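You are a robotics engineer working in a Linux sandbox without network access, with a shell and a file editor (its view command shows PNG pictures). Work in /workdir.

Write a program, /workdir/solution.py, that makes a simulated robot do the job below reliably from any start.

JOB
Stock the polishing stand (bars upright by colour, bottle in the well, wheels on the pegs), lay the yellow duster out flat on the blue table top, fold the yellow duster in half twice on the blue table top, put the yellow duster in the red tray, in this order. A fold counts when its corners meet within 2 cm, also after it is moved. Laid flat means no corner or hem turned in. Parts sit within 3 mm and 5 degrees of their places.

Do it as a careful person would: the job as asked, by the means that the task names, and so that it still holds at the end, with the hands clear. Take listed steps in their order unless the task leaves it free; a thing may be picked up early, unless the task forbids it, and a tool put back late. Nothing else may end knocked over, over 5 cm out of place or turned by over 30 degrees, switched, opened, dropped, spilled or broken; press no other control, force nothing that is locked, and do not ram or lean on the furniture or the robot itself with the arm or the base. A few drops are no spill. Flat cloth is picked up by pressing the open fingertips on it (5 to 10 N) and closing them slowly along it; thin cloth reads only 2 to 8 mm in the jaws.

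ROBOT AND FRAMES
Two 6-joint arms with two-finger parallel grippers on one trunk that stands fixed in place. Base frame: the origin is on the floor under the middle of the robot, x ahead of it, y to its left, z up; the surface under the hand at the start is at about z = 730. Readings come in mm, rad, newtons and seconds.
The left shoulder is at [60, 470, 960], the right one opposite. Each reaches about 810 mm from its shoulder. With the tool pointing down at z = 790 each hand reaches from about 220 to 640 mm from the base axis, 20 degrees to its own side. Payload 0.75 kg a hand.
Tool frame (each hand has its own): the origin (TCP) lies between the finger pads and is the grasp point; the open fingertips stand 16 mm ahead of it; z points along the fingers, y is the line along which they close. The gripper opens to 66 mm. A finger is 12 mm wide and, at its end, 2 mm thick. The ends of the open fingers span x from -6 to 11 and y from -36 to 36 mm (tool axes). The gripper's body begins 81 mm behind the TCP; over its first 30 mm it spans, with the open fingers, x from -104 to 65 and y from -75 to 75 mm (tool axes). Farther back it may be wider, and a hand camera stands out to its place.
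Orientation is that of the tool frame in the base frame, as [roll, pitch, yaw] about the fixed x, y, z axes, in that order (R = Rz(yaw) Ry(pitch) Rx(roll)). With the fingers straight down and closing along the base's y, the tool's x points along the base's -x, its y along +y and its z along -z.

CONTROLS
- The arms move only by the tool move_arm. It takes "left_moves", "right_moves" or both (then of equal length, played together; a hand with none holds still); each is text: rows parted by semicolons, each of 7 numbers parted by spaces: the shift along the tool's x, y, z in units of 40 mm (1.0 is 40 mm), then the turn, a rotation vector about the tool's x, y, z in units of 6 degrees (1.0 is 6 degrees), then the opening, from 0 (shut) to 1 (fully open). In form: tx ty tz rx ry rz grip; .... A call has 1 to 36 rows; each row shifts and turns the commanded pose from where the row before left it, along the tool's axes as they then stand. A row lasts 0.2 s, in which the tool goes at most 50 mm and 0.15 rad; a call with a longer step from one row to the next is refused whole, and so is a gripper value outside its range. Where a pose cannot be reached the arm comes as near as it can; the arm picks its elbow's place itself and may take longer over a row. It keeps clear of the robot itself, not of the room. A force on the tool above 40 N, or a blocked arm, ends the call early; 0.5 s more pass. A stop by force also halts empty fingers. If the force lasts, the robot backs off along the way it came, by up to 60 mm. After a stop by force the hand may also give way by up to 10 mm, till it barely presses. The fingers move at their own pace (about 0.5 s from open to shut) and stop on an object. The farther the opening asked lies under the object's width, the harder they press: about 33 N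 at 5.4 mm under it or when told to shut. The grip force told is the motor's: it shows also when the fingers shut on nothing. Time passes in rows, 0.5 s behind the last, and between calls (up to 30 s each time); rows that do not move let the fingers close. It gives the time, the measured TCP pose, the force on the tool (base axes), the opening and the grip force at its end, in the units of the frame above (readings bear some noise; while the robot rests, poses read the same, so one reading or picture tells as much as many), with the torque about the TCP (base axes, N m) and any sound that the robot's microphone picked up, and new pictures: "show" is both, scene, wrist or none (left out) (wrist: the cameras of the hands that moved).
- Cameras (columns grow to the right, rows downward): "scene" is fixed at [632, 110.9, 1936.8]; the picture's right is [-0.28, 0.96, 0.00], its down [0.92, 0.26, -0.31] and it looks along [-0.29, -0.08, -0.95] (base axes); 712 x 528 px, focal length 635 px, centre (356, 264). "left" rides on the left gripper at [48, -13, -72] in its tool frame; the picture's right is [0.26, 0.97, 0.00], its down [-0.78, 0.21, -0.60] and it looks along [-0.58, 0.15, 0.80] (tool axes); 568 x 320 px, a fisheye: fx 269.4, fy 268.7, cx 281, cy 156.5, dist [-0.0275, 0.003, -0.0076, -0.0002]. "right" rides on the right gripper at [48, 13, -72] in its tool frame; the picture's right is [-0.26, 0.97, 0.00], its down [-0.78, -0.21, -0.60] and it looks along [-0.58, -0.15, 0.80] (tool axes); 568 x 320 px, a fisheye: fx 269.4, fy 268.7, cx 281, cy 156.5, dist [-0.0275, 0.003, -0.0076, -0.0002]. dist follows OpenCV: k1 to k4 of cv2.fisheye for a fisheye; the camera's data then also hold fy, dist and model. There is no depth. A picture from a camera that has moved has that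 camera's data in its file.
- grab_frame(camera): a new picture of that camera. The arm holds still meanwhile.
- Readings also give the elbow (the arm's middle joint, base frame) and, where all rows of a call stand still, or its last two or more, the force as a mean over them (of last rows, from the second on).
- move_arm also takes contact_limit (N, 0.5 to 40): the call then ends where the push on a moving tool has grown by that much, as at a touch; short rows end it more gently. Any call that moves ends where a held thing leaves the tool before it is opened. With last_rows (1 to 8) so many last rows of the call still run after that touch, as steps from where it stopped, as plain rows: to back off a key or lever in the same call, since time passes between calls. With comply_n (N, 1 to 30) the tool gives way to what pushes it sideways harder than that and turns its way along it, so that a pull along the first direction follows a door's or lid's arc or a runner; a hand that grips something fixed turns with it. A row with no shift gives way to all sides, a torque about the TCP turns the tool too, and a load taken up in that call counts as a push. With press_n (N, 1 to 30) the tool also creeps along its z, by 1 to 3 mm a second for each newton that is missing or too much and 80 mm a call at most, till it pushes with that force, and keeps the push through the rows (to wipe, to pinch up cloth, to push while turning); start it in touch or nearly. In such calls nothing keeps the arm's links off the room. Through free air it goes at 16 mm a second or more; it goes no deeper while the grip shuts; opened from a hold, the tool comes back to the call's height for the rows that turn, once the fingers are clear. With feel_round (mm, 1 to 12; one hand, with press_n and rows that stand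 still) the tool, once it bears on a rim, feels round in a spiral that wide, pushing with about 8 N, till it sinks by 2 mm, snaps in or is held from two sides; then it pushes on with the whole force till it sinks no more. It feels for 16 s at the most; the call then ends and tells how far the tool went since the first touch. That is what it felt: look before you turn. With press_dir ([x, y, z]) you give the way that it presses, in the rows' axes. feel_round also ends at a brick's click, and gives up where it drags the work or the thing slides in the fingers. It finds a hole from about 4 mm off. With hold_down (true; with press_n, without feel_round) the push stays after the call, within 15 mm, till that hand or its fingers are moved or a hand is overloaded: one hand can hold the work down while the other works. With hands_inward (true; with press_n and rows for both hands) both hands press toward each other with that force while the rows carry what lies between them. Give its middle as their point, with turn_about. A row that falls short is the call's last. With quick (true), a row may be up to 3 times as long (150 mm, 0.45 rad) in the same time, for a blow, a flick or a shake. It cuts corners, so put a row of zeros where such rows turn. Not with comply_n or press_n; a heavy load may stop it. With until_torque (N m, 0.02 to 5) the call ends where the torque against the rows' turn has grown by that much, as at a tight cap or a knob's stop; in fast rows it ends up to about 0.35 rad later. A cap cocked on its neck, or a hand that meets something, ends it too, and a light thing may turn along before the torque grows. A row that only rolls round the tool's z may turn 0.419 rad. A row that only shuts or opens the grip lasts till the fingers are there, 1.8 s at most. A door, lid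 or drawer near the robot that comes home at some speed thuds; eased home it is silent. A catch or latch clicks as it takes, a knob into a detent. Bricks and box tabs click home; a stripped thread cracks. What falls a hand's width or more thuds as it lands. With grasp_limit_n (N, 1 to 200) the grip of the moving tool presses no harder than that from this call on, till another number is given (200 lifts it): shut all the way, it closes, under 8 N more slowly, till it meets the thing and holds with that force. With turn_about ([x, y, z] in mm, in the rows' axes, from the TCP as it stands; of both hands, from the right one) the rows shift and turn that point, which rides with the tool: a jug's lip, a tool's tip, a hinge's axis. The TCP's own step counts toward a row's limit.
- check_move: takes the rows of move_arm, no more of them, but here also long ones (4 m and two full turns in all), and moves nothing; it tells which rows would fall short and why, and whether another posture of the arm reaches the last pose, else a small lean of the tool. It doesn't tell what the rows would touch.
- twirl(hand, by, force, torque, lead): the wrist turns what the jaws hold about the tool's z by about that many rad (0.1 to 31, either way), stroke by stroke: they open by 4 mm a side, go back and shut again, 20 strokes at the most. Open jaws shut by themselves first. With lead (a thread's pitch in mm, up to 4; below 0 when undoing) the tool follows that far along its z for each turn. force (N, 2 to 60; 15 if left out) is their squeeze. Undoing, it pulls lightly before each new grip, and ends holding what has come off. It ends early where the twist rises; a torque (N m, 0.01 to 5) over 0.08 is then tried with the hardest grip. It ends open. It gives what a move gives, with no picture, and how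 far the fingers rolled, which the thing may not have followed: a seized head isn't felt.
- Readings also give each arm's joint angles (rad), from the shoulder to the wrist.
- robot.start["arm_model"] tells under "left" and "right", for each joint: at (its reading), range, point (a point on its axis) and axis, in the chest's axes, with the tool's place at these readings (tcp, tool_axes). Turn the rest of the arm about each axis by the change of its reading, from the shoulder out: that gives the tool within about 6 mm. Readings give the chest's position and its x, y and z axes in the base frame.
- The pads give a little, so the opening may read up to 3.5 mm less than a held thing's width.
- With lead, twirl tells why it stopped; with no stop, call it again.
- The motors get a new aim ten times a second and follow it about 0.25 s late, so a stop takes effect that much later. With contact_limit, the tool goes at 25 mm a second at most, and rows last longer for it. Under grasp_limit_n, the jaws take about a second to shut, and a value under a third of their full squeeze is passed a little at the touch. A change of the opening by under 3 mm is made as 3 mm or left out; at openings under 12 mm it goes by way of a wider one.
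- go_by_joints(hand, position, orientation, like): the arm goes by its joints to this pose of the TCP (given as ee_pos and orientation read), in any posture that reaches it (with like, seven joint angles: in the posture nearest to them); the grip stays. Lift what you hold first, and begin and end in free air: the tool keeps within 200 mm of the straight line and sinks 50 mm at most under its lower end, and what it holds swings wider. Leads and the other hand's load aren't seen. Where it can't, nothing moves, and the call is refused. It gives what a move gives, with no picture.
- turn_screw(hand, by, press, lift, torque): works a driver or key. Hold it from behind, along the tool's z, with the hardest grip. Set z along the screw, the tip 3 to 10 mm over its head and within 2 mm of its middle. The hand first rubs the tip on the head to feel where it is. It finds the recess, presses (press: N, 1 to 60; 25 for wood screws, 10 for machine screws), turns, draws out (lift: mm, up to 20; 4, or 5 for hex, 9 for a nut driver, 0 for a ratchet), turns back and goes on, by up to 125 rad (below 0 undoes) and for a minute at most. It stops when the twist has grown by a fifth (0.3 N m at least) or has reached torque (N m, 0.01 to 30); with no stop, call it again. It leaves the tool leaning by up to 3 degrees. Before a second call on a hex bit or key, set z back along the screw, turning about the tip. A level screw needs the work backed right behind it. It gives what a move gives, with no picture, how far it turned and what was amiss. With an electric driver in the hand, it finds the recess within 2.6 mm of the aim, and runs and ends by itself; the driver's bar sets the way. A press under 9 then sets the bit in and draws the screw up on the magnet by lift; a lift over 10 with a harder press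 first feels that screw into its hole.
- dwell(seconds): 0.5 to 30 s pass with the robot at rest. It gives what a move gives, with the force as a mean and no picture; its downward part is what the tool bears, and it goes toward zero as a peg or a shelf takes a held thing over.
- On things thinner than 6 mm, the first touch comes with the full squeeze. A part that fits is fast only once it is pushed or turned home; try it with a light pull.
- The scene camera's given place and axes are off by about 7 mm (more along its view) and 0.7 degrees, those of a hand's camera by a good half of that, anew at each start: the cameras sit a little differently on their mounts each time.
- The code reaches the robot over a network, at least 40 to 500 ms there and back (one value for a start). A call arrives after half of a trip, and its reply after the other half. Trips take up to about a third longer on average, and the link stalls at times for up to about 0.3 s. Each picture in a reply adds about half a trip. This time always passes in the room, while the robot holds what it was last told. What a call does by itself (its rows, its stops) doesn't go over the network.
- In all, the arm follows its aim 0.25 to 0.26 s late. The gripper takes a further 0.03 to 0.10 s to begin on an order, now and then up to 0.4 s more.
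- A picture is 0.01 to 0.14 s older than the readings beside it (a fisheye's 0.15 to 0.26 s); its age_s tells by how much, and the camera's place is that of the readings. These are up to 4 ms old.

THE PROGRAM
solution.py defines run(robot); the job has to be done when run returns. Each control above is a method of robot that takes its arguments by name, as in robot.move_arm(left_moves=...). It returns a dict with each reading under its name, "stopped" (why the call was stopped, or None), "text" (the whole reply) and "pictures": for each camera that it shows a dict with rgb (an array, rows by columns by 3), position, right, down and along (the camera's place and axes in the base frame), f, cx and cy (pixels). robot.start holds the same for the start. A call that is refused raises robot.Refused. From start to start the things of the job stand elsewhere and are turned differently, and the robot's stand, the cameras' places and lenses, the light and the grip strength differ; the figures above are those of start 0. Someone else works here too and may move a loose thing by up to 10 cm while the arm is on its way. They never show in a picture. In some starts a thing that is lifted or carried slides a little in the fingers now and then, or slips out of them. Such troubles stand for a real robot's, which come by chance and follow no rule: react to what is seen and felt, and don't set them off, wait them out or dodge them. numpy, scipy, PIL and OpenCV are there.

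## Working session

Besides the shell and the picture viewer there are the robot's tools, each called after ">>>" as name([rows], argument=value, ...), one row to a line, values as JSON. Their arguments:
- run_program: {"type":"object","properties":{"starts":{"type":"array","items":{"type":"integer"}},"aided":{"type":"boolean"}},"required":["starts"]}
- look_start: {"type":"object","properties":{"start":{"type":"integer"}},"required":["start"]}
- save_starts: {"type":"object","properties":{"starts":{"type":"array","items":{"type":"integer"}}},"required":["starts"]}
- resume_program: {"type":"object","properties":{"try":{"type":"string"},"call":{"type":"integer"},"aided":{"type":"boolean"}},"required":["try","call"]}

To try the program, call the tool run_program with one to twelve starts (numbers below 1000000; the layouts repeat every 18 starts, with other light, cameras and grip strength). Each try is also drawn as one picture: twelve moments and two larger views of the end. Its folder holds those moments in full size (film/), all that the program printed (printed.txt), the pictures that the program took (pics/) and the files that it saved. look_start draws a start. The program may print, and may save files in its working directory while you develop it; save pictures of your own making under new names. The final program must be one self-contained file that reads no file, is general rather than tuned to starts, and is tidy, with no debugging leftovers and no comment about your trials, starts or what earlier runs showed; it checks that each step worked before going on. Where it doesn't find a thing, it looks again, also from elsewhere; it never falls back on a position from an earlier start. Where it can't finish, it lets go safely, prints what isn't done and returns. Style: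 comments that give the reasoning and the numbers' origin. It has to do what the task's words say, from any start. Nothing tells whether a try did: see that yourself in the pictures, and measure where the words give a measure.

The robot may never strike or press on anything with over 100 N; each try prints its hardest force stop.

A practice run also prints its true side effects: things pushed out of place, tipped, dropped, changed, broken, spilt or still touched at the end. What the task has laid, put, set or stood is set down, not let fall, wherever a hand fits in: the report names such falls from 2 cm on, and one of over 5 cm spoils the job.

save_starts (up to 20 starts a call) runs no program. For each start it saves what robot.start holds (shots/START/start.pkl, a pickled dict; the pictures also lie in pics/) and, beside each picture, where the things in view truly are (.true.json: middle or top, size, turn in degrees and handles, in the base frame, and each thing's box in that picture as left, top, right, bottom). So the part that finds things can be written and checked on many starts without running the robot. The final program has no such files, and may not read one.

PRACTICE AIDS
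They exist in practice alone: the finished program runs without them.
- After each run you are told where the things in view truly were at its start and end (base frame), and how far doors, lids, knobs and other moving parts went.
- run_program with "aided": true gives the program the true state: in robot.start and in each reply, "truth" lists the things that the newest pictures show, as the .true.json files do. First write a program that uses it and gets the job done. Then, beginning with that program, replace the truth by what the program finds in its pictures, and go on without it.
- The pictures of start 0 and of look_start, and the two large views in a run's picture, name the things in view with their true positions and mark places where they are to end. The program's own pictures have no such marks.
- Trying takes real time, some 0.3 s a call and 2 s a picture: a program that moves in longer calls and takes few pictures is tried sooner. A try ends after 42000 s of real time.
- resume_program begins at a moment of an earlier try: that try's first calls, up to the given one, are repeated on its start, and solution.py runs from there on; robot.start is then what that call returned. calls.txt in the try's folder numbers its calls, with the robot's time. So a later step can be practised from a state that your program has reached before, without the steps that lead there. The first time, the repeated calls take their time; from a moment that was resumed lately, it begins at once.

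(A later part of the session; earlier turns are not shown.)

```bash
cd /workdir; sleep 200; python3 sim/an.py j2; pkill -f sweep.py; python3 - <<'E'
s=open('/workdir/sim/cl.py').read()
old=s[s.index("    def row(s,goals,T=0.2):"):s.index("    def save(s)")]
new='''    def row(s,goals,T=0.2):
        m=max(1,round(T/0.04)); k=int(T/m/s.P['dt']); was={n:s.verts(*s.hand(n),n) for n in s.aim}
        for n,(p,R,w) in goals.items(): s.aim[n]=[p/1000,R.copy(),w/1000]
        for j in range(m):
            for n in s.aim: s.v[s.sl(n)]=(was[n]+(j+1)/m*(s.verts(*s.hand(n),n)-was[n])-s.x[s.sl(n)])/k*(0.27 if s.lag and n in s.pins else 1)
            s.next=0
            for i in range(k): s.step()
        s.v[NV:]=0
    lag=False
'''
open('/workdir/sim/cl.py','w').write(s.replace(old,new))
s=open('/workdir/sim/rig.py').read()
s=s.replace("        s=r.s; count=max(map(len,paths.values()))\n","        s=r.s; count=max(map(len,paths.values())); s.lag=not pressing and not openings and all(a.name in r.held for a in paths)\n")
s=s.replace("    def report(r,tag=''):","        if s.lag: s.row({},0.5); s.lag=False\n    def report(r,tag=''):")
s=s.replace("    def snap(r,**k)",'''    def crease(r,corner,kind,angle):
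        """a set that makes a corner stand up"""
        s=r.s; ij=np.array(np.divmod(s.H[:,:2],N)).transpose(1,2,0); d=np.abs(ij-[(0,0),(N-1,0),(N-1,N-1),(0,N-1)][corner]); k=d.sum(2)
        if corner%2: s.rest[(k==kind).all(1)]=angle*DEG
        else: s.rest[(d.max(2)==kind).all(1)]=0.8*angle*DEG; s.rest[(d[...,0]==d[...,1]).all(1)&(d.max((1,2))<=kind)]=0*angle*DEG
    def snap(r,**k)''')
open('/workdir/sim/rig.py','w').write(s)
E
cat >> dev/folds.py <<'E'
def f1c(w, cloth, pitch=0, speed=14, sweep=60, drop=0.86, x=330, quick=False, pre=0, high=25, low=9):
    middle, ahead, _ = cloth.frame(); corners = cloth.quad()
    right, left = (corners[np.argsort(side * corners @ left_of(ahead))[:2]].mean(0) for side in (1, -1))
    across = unit(left - right); centre, width = cloth.chord((left + right) / 2, across, 24)
    pair = w.best_pair(*(w.pinch_options(arm, centre + side * (width / 2 - 8) * across, across, (0,), SPINE_SPAN) for arm, side in zip(w.arms, (1, -1))))
    apart = w.pinch_both(*pair[1:], SPINE_SPAN, together=True) + 4 + np.clip(0.7 * (SIDE - width), 0, 6)
    hang, y = 131., centre[1]
    def hands(rows): return {arm: [tips_at(at((r[0], y + side * apart / 2), r[1]), -side * np.pi / 2, 10 * DEG, side * r[2] * DEG) for r in rows] for arm, side in zip(w.arms, (1, -1))}
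    far = x + hang + sweep
    w.bear(hands(paced([(centre[0], 0, 0), (centre[0], hang + high, pitch), (far - pre, hang + high, pitch)], 15)[1:]))
    lay = [(far - pre, hang + high), (far, hang + high), (x + hang, drop * hang), (x + 0.72 * hang, 0.84 * drop * hang), (x + 0.45 * hang, 0.65 * drop * hang), (x + 0.2 * hang, 0.32 * hang), (x + 3, 22), (x, low)]
    w.bear(hands(paced([(*p, pitch) for p in lay], speed)[1:]))
    w.let_go(*w.arms)
E
cat > sim/j3.py <<'E'
def job(r,w,c,P):
    a=dict(pitch=pick(0,25,45),speed=pick(14,25,40,70),sweep=U(30,130),drop=pick(.7,.8,.9),pre=pick(0,0,100)); b=dict(kind=pick(1,2),ang=P['yld']); P.update(a,**b)
    r.flat(noise=4,turn=P['turn'],seed=P['k'])
    for k in (1,3): r.crease(k,b['kind'],b['ang'])
    r.s.row({},0.4); P['z0']=round(r.s.corners()[1,2])
    f1c(w,w.duster(),**a)
def gaps(r):
    C=r.s.corners(); D=C[:,None]-C; D=D[norm(D)<150]; return round(norm(D).max(),1),round(norm(D[...,:2]).max(),1)
E
cd sim; (nice python3 sweep.py j3 330 2>err1.txt & nice python3 sweep.py j3 330 2>err2.txt; wait); cat err1.txt; python3 an.py j3 1 g2; tail -8 j3.log | cut -c70-
```

```text
52 median 17.85 ok 0.63 lost 0
c       22..24: 18 63% | 24..26: 19 50% | 26..30: 19 57% | 30..32: 17 72%
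yld     46..51: 17 70% | 51..53: 17 81% | 53..57: 18 65% | 57..60: 18 57%
mut     0.43..0.53: 18 62% | 0.53..0.65: 17 75% | 0.65..0.72: 18 72% | 0.72..0.78: 19 57%
muc     0.43..0.53: 18 62% | 0.53..0.65: 17 75% | 0.65..0.72: 18 72% | 0.72..0.78: 19 57%
kd      0.03: 18 60% | 0.08: 20 53% | 0.25: 17 78%
turn    0: 19 57% | 1: 17 70%
inset   14: 17 60% | 22: 20 45% | 30: 22 36% | 38: 17 81% | 46: 17 88%
span    46: 17 70% | 56: 20 53% | 64: 18 63%
off     -2.8..-1.7: 17 64% | -1.7..-0.05: 18 71% | -0.05..2.02: 17 69% | 2.02..3: 19 53%
tip     0.6..13.8: 16 76% | 13.8..25.1: 19 53% | 25.1..38: 18 69% | 38..49.2: 19 53%
side    -1: 18 70% | 1: 18 57%
pitch   0.1..7.97: 20 46% | 7.97..24.1: 18 61% | 24.1..34.9: 17 76% | 34.9..49.6: 17 69%
88 median 6.0 ok 0.98 lost 0
c       22..23: 5 95% | 23..26: 6 96% | 26..31: 6 97% | 31..32: 7 100%
yld     46..51: 4 100% | 51..55.5: 5 96% | 55.5..57: 6 96% | 57..60: 6 97%
mut     0.43..0.5: 6 91% | 0.5..0.65: 6 100% | 0.65..0.75: 6 100% | 0.75..0.78: 6 100%
muc     0.43..0.5: 6 91% | 0.5..0.65: 6 100% | 0.65..0.75: 6 100% | 0.75..0.78: 6 100%
kd      0.03: 6 96% | 0.08: 6 100% | 0.25: 5 95%
turn    0: 6 100% | 1: 6 96%
pitch   0: 6 96% | 25: 6 100% | 45: 5 96%
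speed   14: 6 95% | 25: 6 100% | 40: 6 100% | 70: 6 96%
sweep   34..52: 6 95% | 52..80.3: 6 95% | 80.3..107: 6 100% | 107..130: 6 100%
drop    0.7: 6 96% | 0.8: 6 100% | 0.9: 6 96%
pre     0: 6 98% | 100: 6 95%
kind    1: 6 100% | 2: 7 94%
ang     46..51: 4 100% | 51..55.5: 5 96% | 55.5..57: 6 96% | 57..60: 6 97%
z0      10..13: 5 100% | 13..16: 6 100% | 16..24: 7 100% | 24..30: 7 91%
 "k": 7, "pitch": 0, "speed": 40, "sweep": 35.8, "drop": 0.9, "pre": 0, "kind": 1, "ang": 57, "z0": 15, "g3": 17.3, "g2": 6.8, "top": 17, "line": "=  [[72, -146, 9], [69, 140, 17], [72, 146, 1], [73, -145, 1]] top 17 GAP [(17, 7), (8, 1)] [145. 292.] t 309"}
k": 1, "pitch": 25, "speed": 70, "sweep": 99.9, "drop": 0.8, "pre": 0, "kind": 1, "ang": 47, "z0": 13, "g3": 14.7, "g2": 4.4, "top": 15, "line": "=  [[73, -146, 7], [70, 143, 15], [73, 146, 1], [73, -145, 1]] top 15 GAP [(15, 4), (6, 0)] [146. 292.] t 312"}
 "k": 7, "pitch": 45, "speed": 25, "sweep": 88.6, "drop": 0.8, "pre": 0, "kind": 1, "ang": 57, "z0": 15, "g3": 17.1, "g2": 6.1, "top": 17, "line": "=  [[73, -145, 9], [68, 141, 17], [73, 145, 1], [73, -146, 1]] top 17 GAP [(17, 6), (8, 0)] [146. 292.] t 317"}
 "k": 7, "pitch": 45, "speed": 70, "sweep": 50.8, "drop": 0.8, "pre": 0, "kind": 1, "ang": 57, "z0": 15, "g3": 17.1, "g2": 6.3, "top": 17, "line": "=  [[73, -146, 9], [69, 141, 17], [73, 145, 1], [72, -146, 1]] top 17 GAP [(17, 6), (8, 0)] [146. 292.] t 318"}
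 "k": 9, "pitch": 0, "speed": 40, "sweep": 54.5, "drop": 0.7, "pre": 0, "kind": 1, "ang": 54, "z0": 12, "g3": 15.2, "g2": 3.9, "top": 16, "line": "=  [[73, -145, 6], [69, 143, 16], [72, 146, 1], [72, -146, 1]] top 16 GAP [(15, 4), (5, 1)] [146. 293.] t 325"}
 "k": 4, "pitch": 25, "speed": 25, "sweep": 129.0, "drop": 0.9, "pre": 0, "kind": 1, "ang": 60, "z0": 16, "g3": 17.2, "g2": 6.1, "top": 17, "line": "=  [[73, -146, 1], [68, -142, 17], [73, 145, 8], [72, 147, 1]] top 17 GAP [(17, 6), (7, 2)] [146. 293.] t 326"}
 "k": 6, "pitch": 25, "speed": 40, "sweep": 53.8, "drop": 0.9, "pre": 100, "kind": 1, "ang": 51, "z0": 13, "g3": 14.8, "g2": 4.5, "top": 15, "line": "=  [[73, -146, 1], [70, -143, 15], [73, 146, 6], [73, 146, 1]] top 15 GAP [(15, 5), (4, 0)] [146. 292.] t 331"}
 "k": 8, "pitch": 25, "speed": 14, "sweep": 105.7, "drop": 0.7, "pre": 0, "kind": 2, "ang": 50, "z0": 24, "g3": 24.0, "g2": 6.8, "top": 24, "line": "=  [[73, -146, 1], [68, -141, 24], [73, 146, 9], [73, 146, 1]] top 24 GAP [(24, 7), (8, 0)] [146. 292.] t 332"}
```

```bash
cd /workdir; cat >> dev/folds.py <<'E'
def glide(w, arm, stations, speed=14, hold=True):
    """stations: x, y, height, heading, lean, pitch (degrees; pitch > 0 puts the body to the ridge's left)"""
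    h, p, l = Rotation.from_matrix(arm.pose.R @ DOWN).as_euler('ZXY') / DEG
    rows = paced([(*(tips(arm) - (0, 0, TABLE_Z)), h, -l, -p), *stations], speed)[1:]
    path = [tips_at(at(r, r[2]), r[3] * DEG, r[4] * DEG, -r[5] * DEG) for r in rows]
    room = min(arm.room(p) for p in path); cols = w.obstacles(); gap = min(cols.clearance(p(hand_points(max(8, arm.width)))) for p in path)
    if room < 0.02 or gap < 5: note('path', room, gap)
    w.bear({arm: path}) if hold else w.play({arm: path})
def f2e(w, cloth, inset=22, lean0=20, lean=-8, span=46, off=0., pitch=38, sweep=70, low=10, speed=18, yaw=15, last=None):
    middle, ahead, size = cloth.frame(); along = left_of(ahead); a = w.left
    centre, depth = cloth.chord(middle, ahead, 24)
    C = cloth.chord(centre - (depth / 2 - 25) * ahead, along, 12)[0] - (25 - inset) * ahead + off * along
    h = angle_of(ahead) / DEG
    w.pinch(a, tips_at(at(C, 0), h * DEG, lean0 * DEG), span)
    tip = np.arctan2(73 - inset, 73 - 20) * 0.5 + 0.5 * (lean0 - lean) * DEG
    hang = (HALF - 18) * np.cos(tip) + (HALF - inset) * np.sin(tip); way = rot_z(yaw * DEG)[:2, 1]
    end = np.array([w.tray.p[0] - 30, w.lane[1] - 70]); over = C + 45 * ahead
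    glide(w, a, [(*(C + 10 * ahead), 80, h, lean0 - 6, 0), (*over, hang + 25, h, lean, 10)]); peek(w, 'hang')
    lay = [(hang + sweep, hang + 22), (hang, .82 * hang), (0.72 * hang, 0.68 * hang), (0.45 * hang, 0.52 * hang), (0.2 * hang, 0.29 * hang), (5, 22), (0, low)]
    glide(w, a, [(*(over - 40 * way), hang + 25, h, lean, pitch)] + [(*(end - s * way), z, yaw, lean, pitch + 12 * (z > 0.8 * hang)) for s, z in lay], speed); peek(w, 'down')
    if last is not None: glide(w, a, [(*end, low, yaw, lean, last)])
    unhand(w, a, way)
def unhand(w, a, way):
    upper, widths = a.pose.R[:, 1] * -np.sign(a.pose.R[:2, 1] @ way), np.array([13.0, 22.0])
    w.play({a: [a.pose.moved(upper * width / 2) for width in widths]}, {a: widths})
    w.go(a, a.pose.moved(np.r_[22 * way, 8]), a.pose.moved(np.r_[40 * way, 40]), speed=12); w.go(a, hovering(a.pose, FLIGHT), speed=20)
def t6(w, cloth, inset=22, deep=22, pitch=38, lean=-8, high=70):
    middle, ahead, size = cloth.frame(); out = left_of(ahead); a = w.left; h = angle_of(ahead) / DEG
    spot = middle - (size[0] / 2 - inset) * ahead + (size[1] / 2 - deep) * out
    shut = tips_at(at(spot, 2.5), h * DEG, lean * DEG, -pitch * DEG); upper = shut.R[:, 1] * np.sign(shut.R[2, 1]); pose = shut.moved(upper * 20)
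    before = pose.moved(np.r_[(deep + 10) * out, 0]); note('scoop', a.room(before), w.obstacles().clearance(before(hand_points(40))))
    w.fly(a, before.raised(60), opening=40); w.go(a, before.raised(4), speed=15); w.settle({a: before}); note('at', a.pose.p - before.p, a.force); w.look(a)
    w.go(a, pose, speed=6); note('at', a.pose.p - pose.p, a.force); w.look(a)
    widths = closing(40, 7); w.play({a: [shut.moved(upper * max(width, 6) / 2) for width in widths]}, {a: widths}); note('held', a.width); w.check_hold(a)
    R = w.tray.R[:2, :2]; end = w.tray.p[:2] + R @ (inset - HALF / 2, HALF / 2 - deep + 10); th = angle_of(R[:, 0]) / DEG + 20; way = rot_z(th * DEG)[:2, 1]
    glide(w, a, [(*(spot + 12 * out), 40, h, lean, pitch), (*(end - 170 * way), high, th, lean, 30), (*(end - 70 * way), high, th, lean, 28)]); peek(w, 'over')
    glide(w, a, [(*(end - 15 * way), 36, th, lean, 28), (*end, 15, th, lean, 25)])
    w.let_go(a)
E
echo "f2e(w,c); c=rel(w,'f2e'); t6(w,c); c=rel(w,'tray')" > dev/queue.txt; ./b.sh main_k5
cd sim; python3 e3.py "[dict(c=26,yld=55)]" "f2e(w,c); c=r.report('f2e'); r.snap(); t6(w,c)" a 
sed -e 's/f1c(w,w.duster(),\*\*a)/w.fold_across(w.duster()) if P["old"] else f1c(w,w.duster(),**a)/' -e 's/b=dict(kind=pick(1,2),ang=P\[.yld.\])/b=dict(kind=pick(1,2),ang=pick(50,70,90),old=pick(0,0,1))/' j3.py > j4.py;  (nohup nice python3 sweep.py j4 300 >/dev/null 2>err1.txt &) ; (nohup nice python3 sweep.py j4 300 >/dev/null 2>err2.txt &)
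```

```text
{'c': 26, 'yld': 55}
   pinched both 3.60 3.60
= f1 [[72, -146, 1], [73, -146, 4], [73, 146, 4], [73, 146, 1]] top 11 GAP [(3, 1), (2, 0)] [146. 292.] t 10
   path 0.36 -1.10
   hang [[357, 72, 26], [368, 56, 30], [385, 114, 33], [366, 91, 25]]
   path 0.44 4.19
   down [[504, 44, 3], [511, 50, 5], [505, 53, 1], [497, 44, 2]]
= f2e [[69, -78, 4], [75, -68, 7], [73, -69, 1], [68, -79, 2]] top 32 GAP [14 13] [148. 151.] t 19
   scoop 0.42 -0.39
   at [-0. -0.  4.] [-2.9 -3.7 -2.8]
   at [0. 0. 0.] [-2.9 -3.7 -2.8]
   held 6.20
   path 0.41 2.60
   over [[560, 278, 2], [562, 281, 4], [561, 298, 1], [557, 278, 1]]
= f2 [[74, -72, 4], [75, -70, 6], [73, -61, 1], [70, -69, 2]] top 36 GAP [12 11] [148. 145.] t 27
```

```bash
cd /workdir; sed -i 's/w.lane\[1\] - 70\]); over/w.lane[1] - 85]); over/' dev/folds.py; echo "f2e(w,c,lean0=18); c=rel(w,'f2e'); t6(w,c); c=rel(w,'tray')" > dev/queue.txt; ./b.sh main_k5; cat > dev/o.sh <<'E'
#!/bin/sh
cd /workdir; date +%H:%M; for d in $(ls -d runs/* | tail -${1:-1}); do echo $d; grep -v -E 'CHECKPOINT|pressed|resumed|= start' $d/out.txt | sed -E 's/ [0-9]+s [0-9]+w\]//; s/, /,/g; s/ open [0-9.]+//; s/CLOTH //' | cut -c1-190; done
E
chmod +x dev/o.sh
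```

```text
(no output)
```

>>> resume_program(try="109_start54", call=252, aided=true)

```text
start 54: the program ran to its end; ended at 574 s after 29 calls; force stops 0; side effects: none; picture: runs/111_start54/film.png
truly, at the start (base frame, mm): compound bar middle [380.0, -221.0, 766.0], turned -118.0 degrees; compound bar middle [386.0, -277.0, 766.0], turned 44.0 degrees; compound bar middle [316.0, 28.0, 766.0], turned 109.0 degrees; felt wheel middle [332.0, -69.0, 739.0], turned 58.0 degrees; felt wheel middle [305.0, -216.0, 739.0], turned 76.0 degrees; felt wheel middle [303.0, -331.0, 739.0], turned 110.0 degrees; polish bottle middle [433.0, -380.0, 770.0], turned -48.0 degrees; yellow duster middle [505.0, 97.0, 750.0], its own corners [[527.0, 59.0, 731.0], [508.0, -37.0, 733.0], [458.0, 104.0, 799.0], [561.0, 197.0, 731.0]], 30% lying open; blue table top top [492.0, 80.0, 730.0], turned 90.0 degrees; red tray top [450.0, 375.0, 734.0], turned 90.0 degrees; red tray middle [450.0, 375.0, 742.0], turned -90.0 degrees
truly, at the end (base frame, mm): compound bar middle [562.0, -142.0, 774.0], turned -90.0 degrees; compound bar middle [563.0, -202.0, 774.0], turned 90.0 degrees; compound bar middle [563.0, -261.0, 774.0], turned 90.0 degrees; felt wheel middle [500.0, -230.0, 747.0], turned 13.0 degrees; felt wheel middle [500.0, -146.0, 747.0], turned 49.0 degrees; felt wheel middle [500.0, -314.0, 747.0], turned 102.0 degrees; polish bottle middle [561.0, -330.0, 778.0], turned -6.0 degrees; yellow duster middle [445.0, 394.0, 744.0], its own corners [[522.0, 331.0, 735.0], [525.0, 352.0, 736.0], [472.0, 318.0, 735.0], [530.0, 354.0, 737.0]], 23% lying open; blue table top top [492.0, 80.0, 730.0], turned 90.0 degrees; red tray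 top [450.0, 375.0, 734.0], turned 90.0 degrees; brown spares box left lid wing middle [332.0, -685.0, 731.0], turned to 0.0 degrees (shut 90.0, open 0.0); white tray middle [192.0, 682.0, 740.0], turned 0.0 degrees; brown spares box lid middle [428.0, -688.0, 731.0], turned to 0.0 degrees (shut 90.0, open 0.0); brown spares box lid flap middle [428.0, -586.0, 731.0], turned to 0.0 degrees (shut 90.0, open 0.0); brown spares box left back ear middle [322.0, -795.0, 731.0], turned to 0.0 degrees (shut 90.0, open 0.0); brown spares box back wall middle [428.0, -795.0, 731.0], turned to -0.0 degrees (shut 90.0, open 0.0)
truly, parts that move: brown spares box left lid wing turns from 90 (shut) to 0 (open) degrees: 0 at the start, 0 to 0 on the way, 0 at the end; brown spares box lid flap turns from 90 (shut) to 0 (open) degrees: 0 at the start, 0 to 0 on the way, 0 at the end; brown spares box lid turns from 90 (shut) to 0 (open) degrees: 0 at the start, 0 to 0 on the way, 0 at the end; brown spares box left back ear turns from 90 (shut) to 0 (open) degrees: 0 at the start, 0 to 0 on the way, 0 at the end; brown spares box back wall turns from 90 (shut) to 0 (open) degrees: -0 at the start, -0 to -0 on the way, -0 at the end; brown spares box right lid wing turns from 90 (shut) to 0 (open) degrees: 0 at the start, 0 to 0 on the way, 0 at the end
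```

```bash
cd /workdir; dev/o.sh; python3 sim/an.py j4 1 g2
```

```text
22:49
runs/111_start54
[252 JOB f2e(w,c,lean0=18); c=rel(w,'f2e'); t6(w,c); c=rel(w,'tray')
[258 pinched left [ 3.8 -5.4  4. ] [-0.3  2.1 10.2] 4.00
[260 hang [[353,66,9],[360,84,8],[361,98,10],[369,66,15]] top 210.00
[262 down [[484,15,5],[497,29,7],[486,38,1],[502,29,3]] top 27.00
[267 = f2e [[60,-84,4],[68,-68,6],[55,-60,1],[74,-66,3]] top 26 GAP [24 24] [147. 155.] short 19 fill 0.991 -13 None
[267 scoop 0.41 1.60
[270 at [ 0.1 -0.7  1.3] [0.2 0.6 1.6]
[272 at [12.9 16.8  0.8] [-4.1 11.4 13.7]
[274 held 5.40
[276 over [[546,279,5],[549,299,5],[494,274,8],[551,306,16]] top 93.00
[281 = tray [[64,-82,5],[71,-62,6],[12,-85,5],[76,-61,7]] top 38 GAP [68 68] [136. 159.] short 30 fill 0.911 11 None
36 median 5.7 ok 1.0 lost 0
c       22..23: 5 100% | 23..24: 4 100% | 24..31: 7 100% | 31..32: 7 100%
yld     46..50.8: 6 100% | 50.8..55.5: 5 100% | 55.5..57: 6 100% | 57..60: 6 100%
mut     0.43..0.53: 5 100% | 0.53..0.65: 6 100% | 0.65..0.75: 7 100% | 0.75..0.78: 5 100%
muc     0.43..0.53: 5 100% | 0.53..0.65: 6 100% | 0.65..0.75: 7 100% | 0.75..0.78: 5 100%
kd      0.03: 8 100% | 0.08: 7 100% | 0.25: 4 100%
turn    0: 6 100% | 1: 6 100%
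pitch   0: 6 100% | 25: 7 100% | 45: 6 100%
speed   14: 7 100% | 25: 6 100% | 40: 6 100% | 70: 6 100%
sweep   34.6..71.5: 5 100% | 71.5..83.5: 6 100% | 83.5..98.2: 7 100% | 98.2..129: 6 100%
drop    0.7: 5 100% | 0.8: 6 100% | 0.9: 8 100%
pre     0: 6 100% | 100: 7 100%
kind    1: 6 100% | 2: 6 100%
ang     50: 4 100% | 70: 6 100% | 90: 6 100%
old     0: 6 100% | 1: 6 100%
z0      11..14: 5 100% | 14..20: 7 100% | 20..24: 6 100% | 24..30: 8 100%
```

```bash
cd /workdir && python3 dev/raw.py 3 1 111_start54:260,262,267,271,273,281
```

```text
(no output)
```

View /workdir/v/a.png

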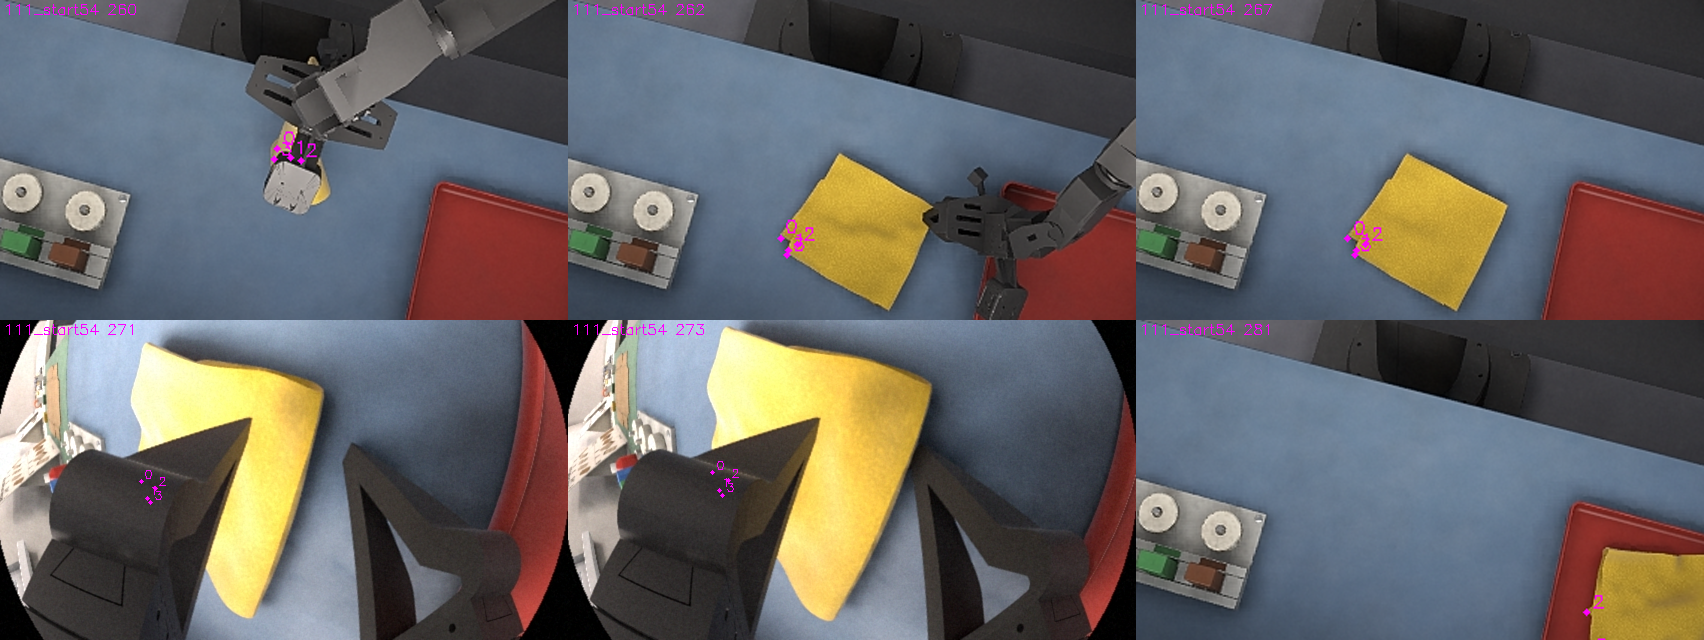

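```bash
cd /workdir; cat >> dev/folds.py <<'E'
def f2r(w, cloth, inset=22, lean0=0, back=15, lift=55, z1=25, z2=22, span=46, off=0., pitch=38, sweep=70, low=10, speed=18, yaw=0, part=0.5, last=None, hang=118, look=False):
    middle, ahead, size = cloth.frame(); along = left_of(ahead); a = w.left
    centre, depth = cloth.chord(middle, ahead, 24)
    C = cloth.chord(centre - (depth / 2 - 25) * ahead, along, 12)[0] - (25 - inset) * ahead + off * along
    h = angle_of(ahead) / DEG; M = C + (part * depth - inset) * ahead
    w.pinch(a, tips_at(at(C, 0), h * DEG, lean0 * DEG), span)
    glide(w, a, [(*C, lift, h, lean0 + back, 0), (*C, z1, h, lean0 + back * 0.5, 0)], 12); peek(w, 'ruck')
    w.hold_still({a: [30, 66]}, 2); glide(w, a, [(*M, z1, h, 0, 0), (*M, z2, h, 0, 0)], 12, False)
    if look: w.look(a)
    peek(w, 'free')
    widths = closing(66, 7); w.hold_still({a: widths}, len(widths), grasp_limit_n=200); note('held', a.width, tips(a)); w.check_hold(a)
    lay2(w, a, h, hang, pitch, sweep, low, speed, yaw, last)
def lay2(w, a, h, hang, pitch=38, sweep=70, low=10, speed=18, yaw=0, last=None, lean=-3):
    M = tips(a)[:2]; way = rot_z(yaw * DEG)[:2, 1]; end = np.array([M[0] + 10, w.lane[1] - 95])
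    glide(w, a, [(*M, hang + 30, h, 0, 0)]); peek(w, 'hang')
    lay = [(hang + sweep, hang + 25), (hang, .82 * hang), (0.72 * hang, 0.68 * hang), (0.45 * hang, 0.52 * hang), (0.2 * hang, 0.29 * hang), (5, 22), (0, low)]
    glide(w, a, [(*(end - s * way), z, yaw, lean, pitch) for s, z in lay], speed); peek(w, 'down')
    if last is not None: glide(w, a, [(*end, low, yaw, lean, last)])
    unhand(w, a, way)
E
python3 - <<'E'
s=open('/workdir/sim/cl.py').read()
s=s.replace("T=-s.k*(th-s.rest+","T=-s.k*(th-s.rest+s.P['b']*th+").replace("air=0.5,","air=0.5,b=0.,")
open('/workdir/sim/cl.py','w').write(s)
E
sed -i 's/show(FILM,4,0.9/show(FILM,5,0.8/; s/w.fold_across(c); c=/f1c(w,c,pitch=35,x=295); c=/' sim/e3.py
cd sim; (python3 e3.py "[dict(c=c,yld=45,b=.2,mut=.7,muc=.7) for c in (13,17,22)]" "f2r(w,c)" a > a.txt 2>&1 &  python3 e3.py "[dict(c=c,yld=45,b=.2,mut=.7,muc=.7,turn=3) for c in (13,17,22)]" "f2e(w,c,lean0=18)" b > b.txt 2>&1; wait); cat a.txt b.txt | grep -v -E 'pinched|path'
```

```text
{'c': 13, 'yld': 45, 'b': 0.2, 'mut': 0.7, 'muc': 0.7}
= f1 [[73, -147, 1], [74, -143, 4], [66, 148, 11], [73, 139, 1]] top 15 GAP [(5, 5), (16, 12)] [146. 294.] t 10
   ruck [[387, 36, 1], [386, 36, 3], [356, 243, 3], [356, 241, 1]]
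   free [[418, 26, 1], [418, 24, 3], [347, 263, 3], [350, 260, 1]]
   held 6.20 [295.7 123.  752. ]
   hang [[355, 127, 1], [362, 136, 8], [340, 169, 10], [343, 147, 1]]
   down [[358, 30, 9], [364, 43, 2], [324, 52, 1], [339, 42, 0]]
= f2 [[67, -77, 6], [88, -45, 1], [70, -70, 1], [67, -77, 3]] top 34 GAP [38 38] [154. 150.] t 23
{'c': 17, 'yld': 45, 'b': 0.2, 'mut': 0.7, 'muc': 0.7}
= f1 [[73, -146, 1], [72, -147, 4], [73, 146, 4], [73, 146, 1]] top 6 GAP [(3, 1), (3, 1)] [146. 292.] t 32
   ruck [[313, -103, 1], [312, -105, 3], [383, 104, 3], [383, 103, 1]]
   free [[313, -104, 1], [312, -106, 3], [384, 106, 3], [384, 103, 1]]
   held 6.20 [282.9  19.  752. ]
   hang [[344, -17, 25], [345, -21, 32], [354, -2, 32], [346, -9, 24]]
   down [[356, 50, 5], [357, 53, 7], [360, 60, 1], [356, 51, 2]]
= f2 [[71, -76, 5], [71, -70, 8], [75, -67, 1], [73, -75, 3]] top 15 GAP [11 10] [147. 149.] t 45
{'c': 22, 'yld': 45, 'b': 0.2, 'mut': 0.7, 'muc': 0.7}
= f1 [[73, -146, 1], [73, -146, 4], [73, 146, 4], [73, 146, 1]] top 5 GAP [(2, 0), (2, 0)] [146. 293.] t 55
   ruck [[413, -26, 1], [413, -27, 3], [405, 200, 3], [405, 199, 1]]
   free [[418, -37, 1], [417, -39, 3], [404, 205, 3], [405, 202, 1]]
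   held 6.20 [341.   80.5 752. ]
   hang [[408, 65, 17], [412, 63, 24], [417, 102, 27], [409, 87, 16]]
   down [[414, 42, 4], [415, 44, 7], [419, 53, 1], [416, 44, 2]]
= f2 [[70, -76, 5], [72, -70, 8], [76, -66, 1], [73, -75, 2]] top 16 GAP [12 12] [148. 149.] t 67
{'c': 13, 'yld': 45, 'b': 0.2, 'mut': 0.7, 'muc': 0.7, 'turn': 3}
= f1 [[73, 146, 1], [73, -146, 1], [72, -146, 4], [73, 146, 4]] top 7 GAP [(3, 1), (3, 1)] [146. 292.] t 10
   hang [[303, 16, 25], [306, 5, 25], [311, 1, 31], [314, 31, 28]]
   down [[492, 28, 3], [499, 27, 5], [514, 37, 7], [492, 31, 1]]
= f2 [[69, -76, 3], [76, -74, 5], [77, -67, 8], [69, -72, 1]] top 15 GAP [13 12] [149. 149.] t 20
{'c': 17, 'yld': 45, 'b': 0.2, 'mut': 0.7, 'muc': 0.7, 'turn': 3}
= f1 [[73, 146, 1], [72, -147, 1], [73, -146, 4], [73, 146, 4]] top 6 GAP [(3, 1), (2, 0)] [146. 292.] t 27
   hang [[360, 84, 25], [370, 74, 25], [379, 68, 32], [370, 105, 28]]
   down [[486, 26, 3], [503, 28, 5], [524, 43, 6], [497, 35, 1]]
= f2 [[61, -80, 3], [75, -73, 5], [88, -55, 7], [69, -68, 1]] top 36 GAP [37 37] [154. 152.] t 36
{'c': 22, 'yld': 45, 'b': 0.2, 'mut': 0.7, 'muc': 0.7, 'turn': 3}
= f1 [[73, 146, 1], [73, -146, 1], [73, -146, 4], [73, 146, 4]] top 5 GAP [(2, 0), (3, 1)] [146. 293.] t 47
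   hang [[359, 94, 25], [371, 68, 25], [380, 61, 32], [372, 108, 28]]
   down [[494, 28, 3], [512, 31, 2], [520, 40, 4], [503, 37, 1]]
= f2 [[59, -81, 3], [76, -74, 3], [81, -64, 5], [66, -70, 1]] top 27 GAP [28 28] [154. 151.] t 58
```

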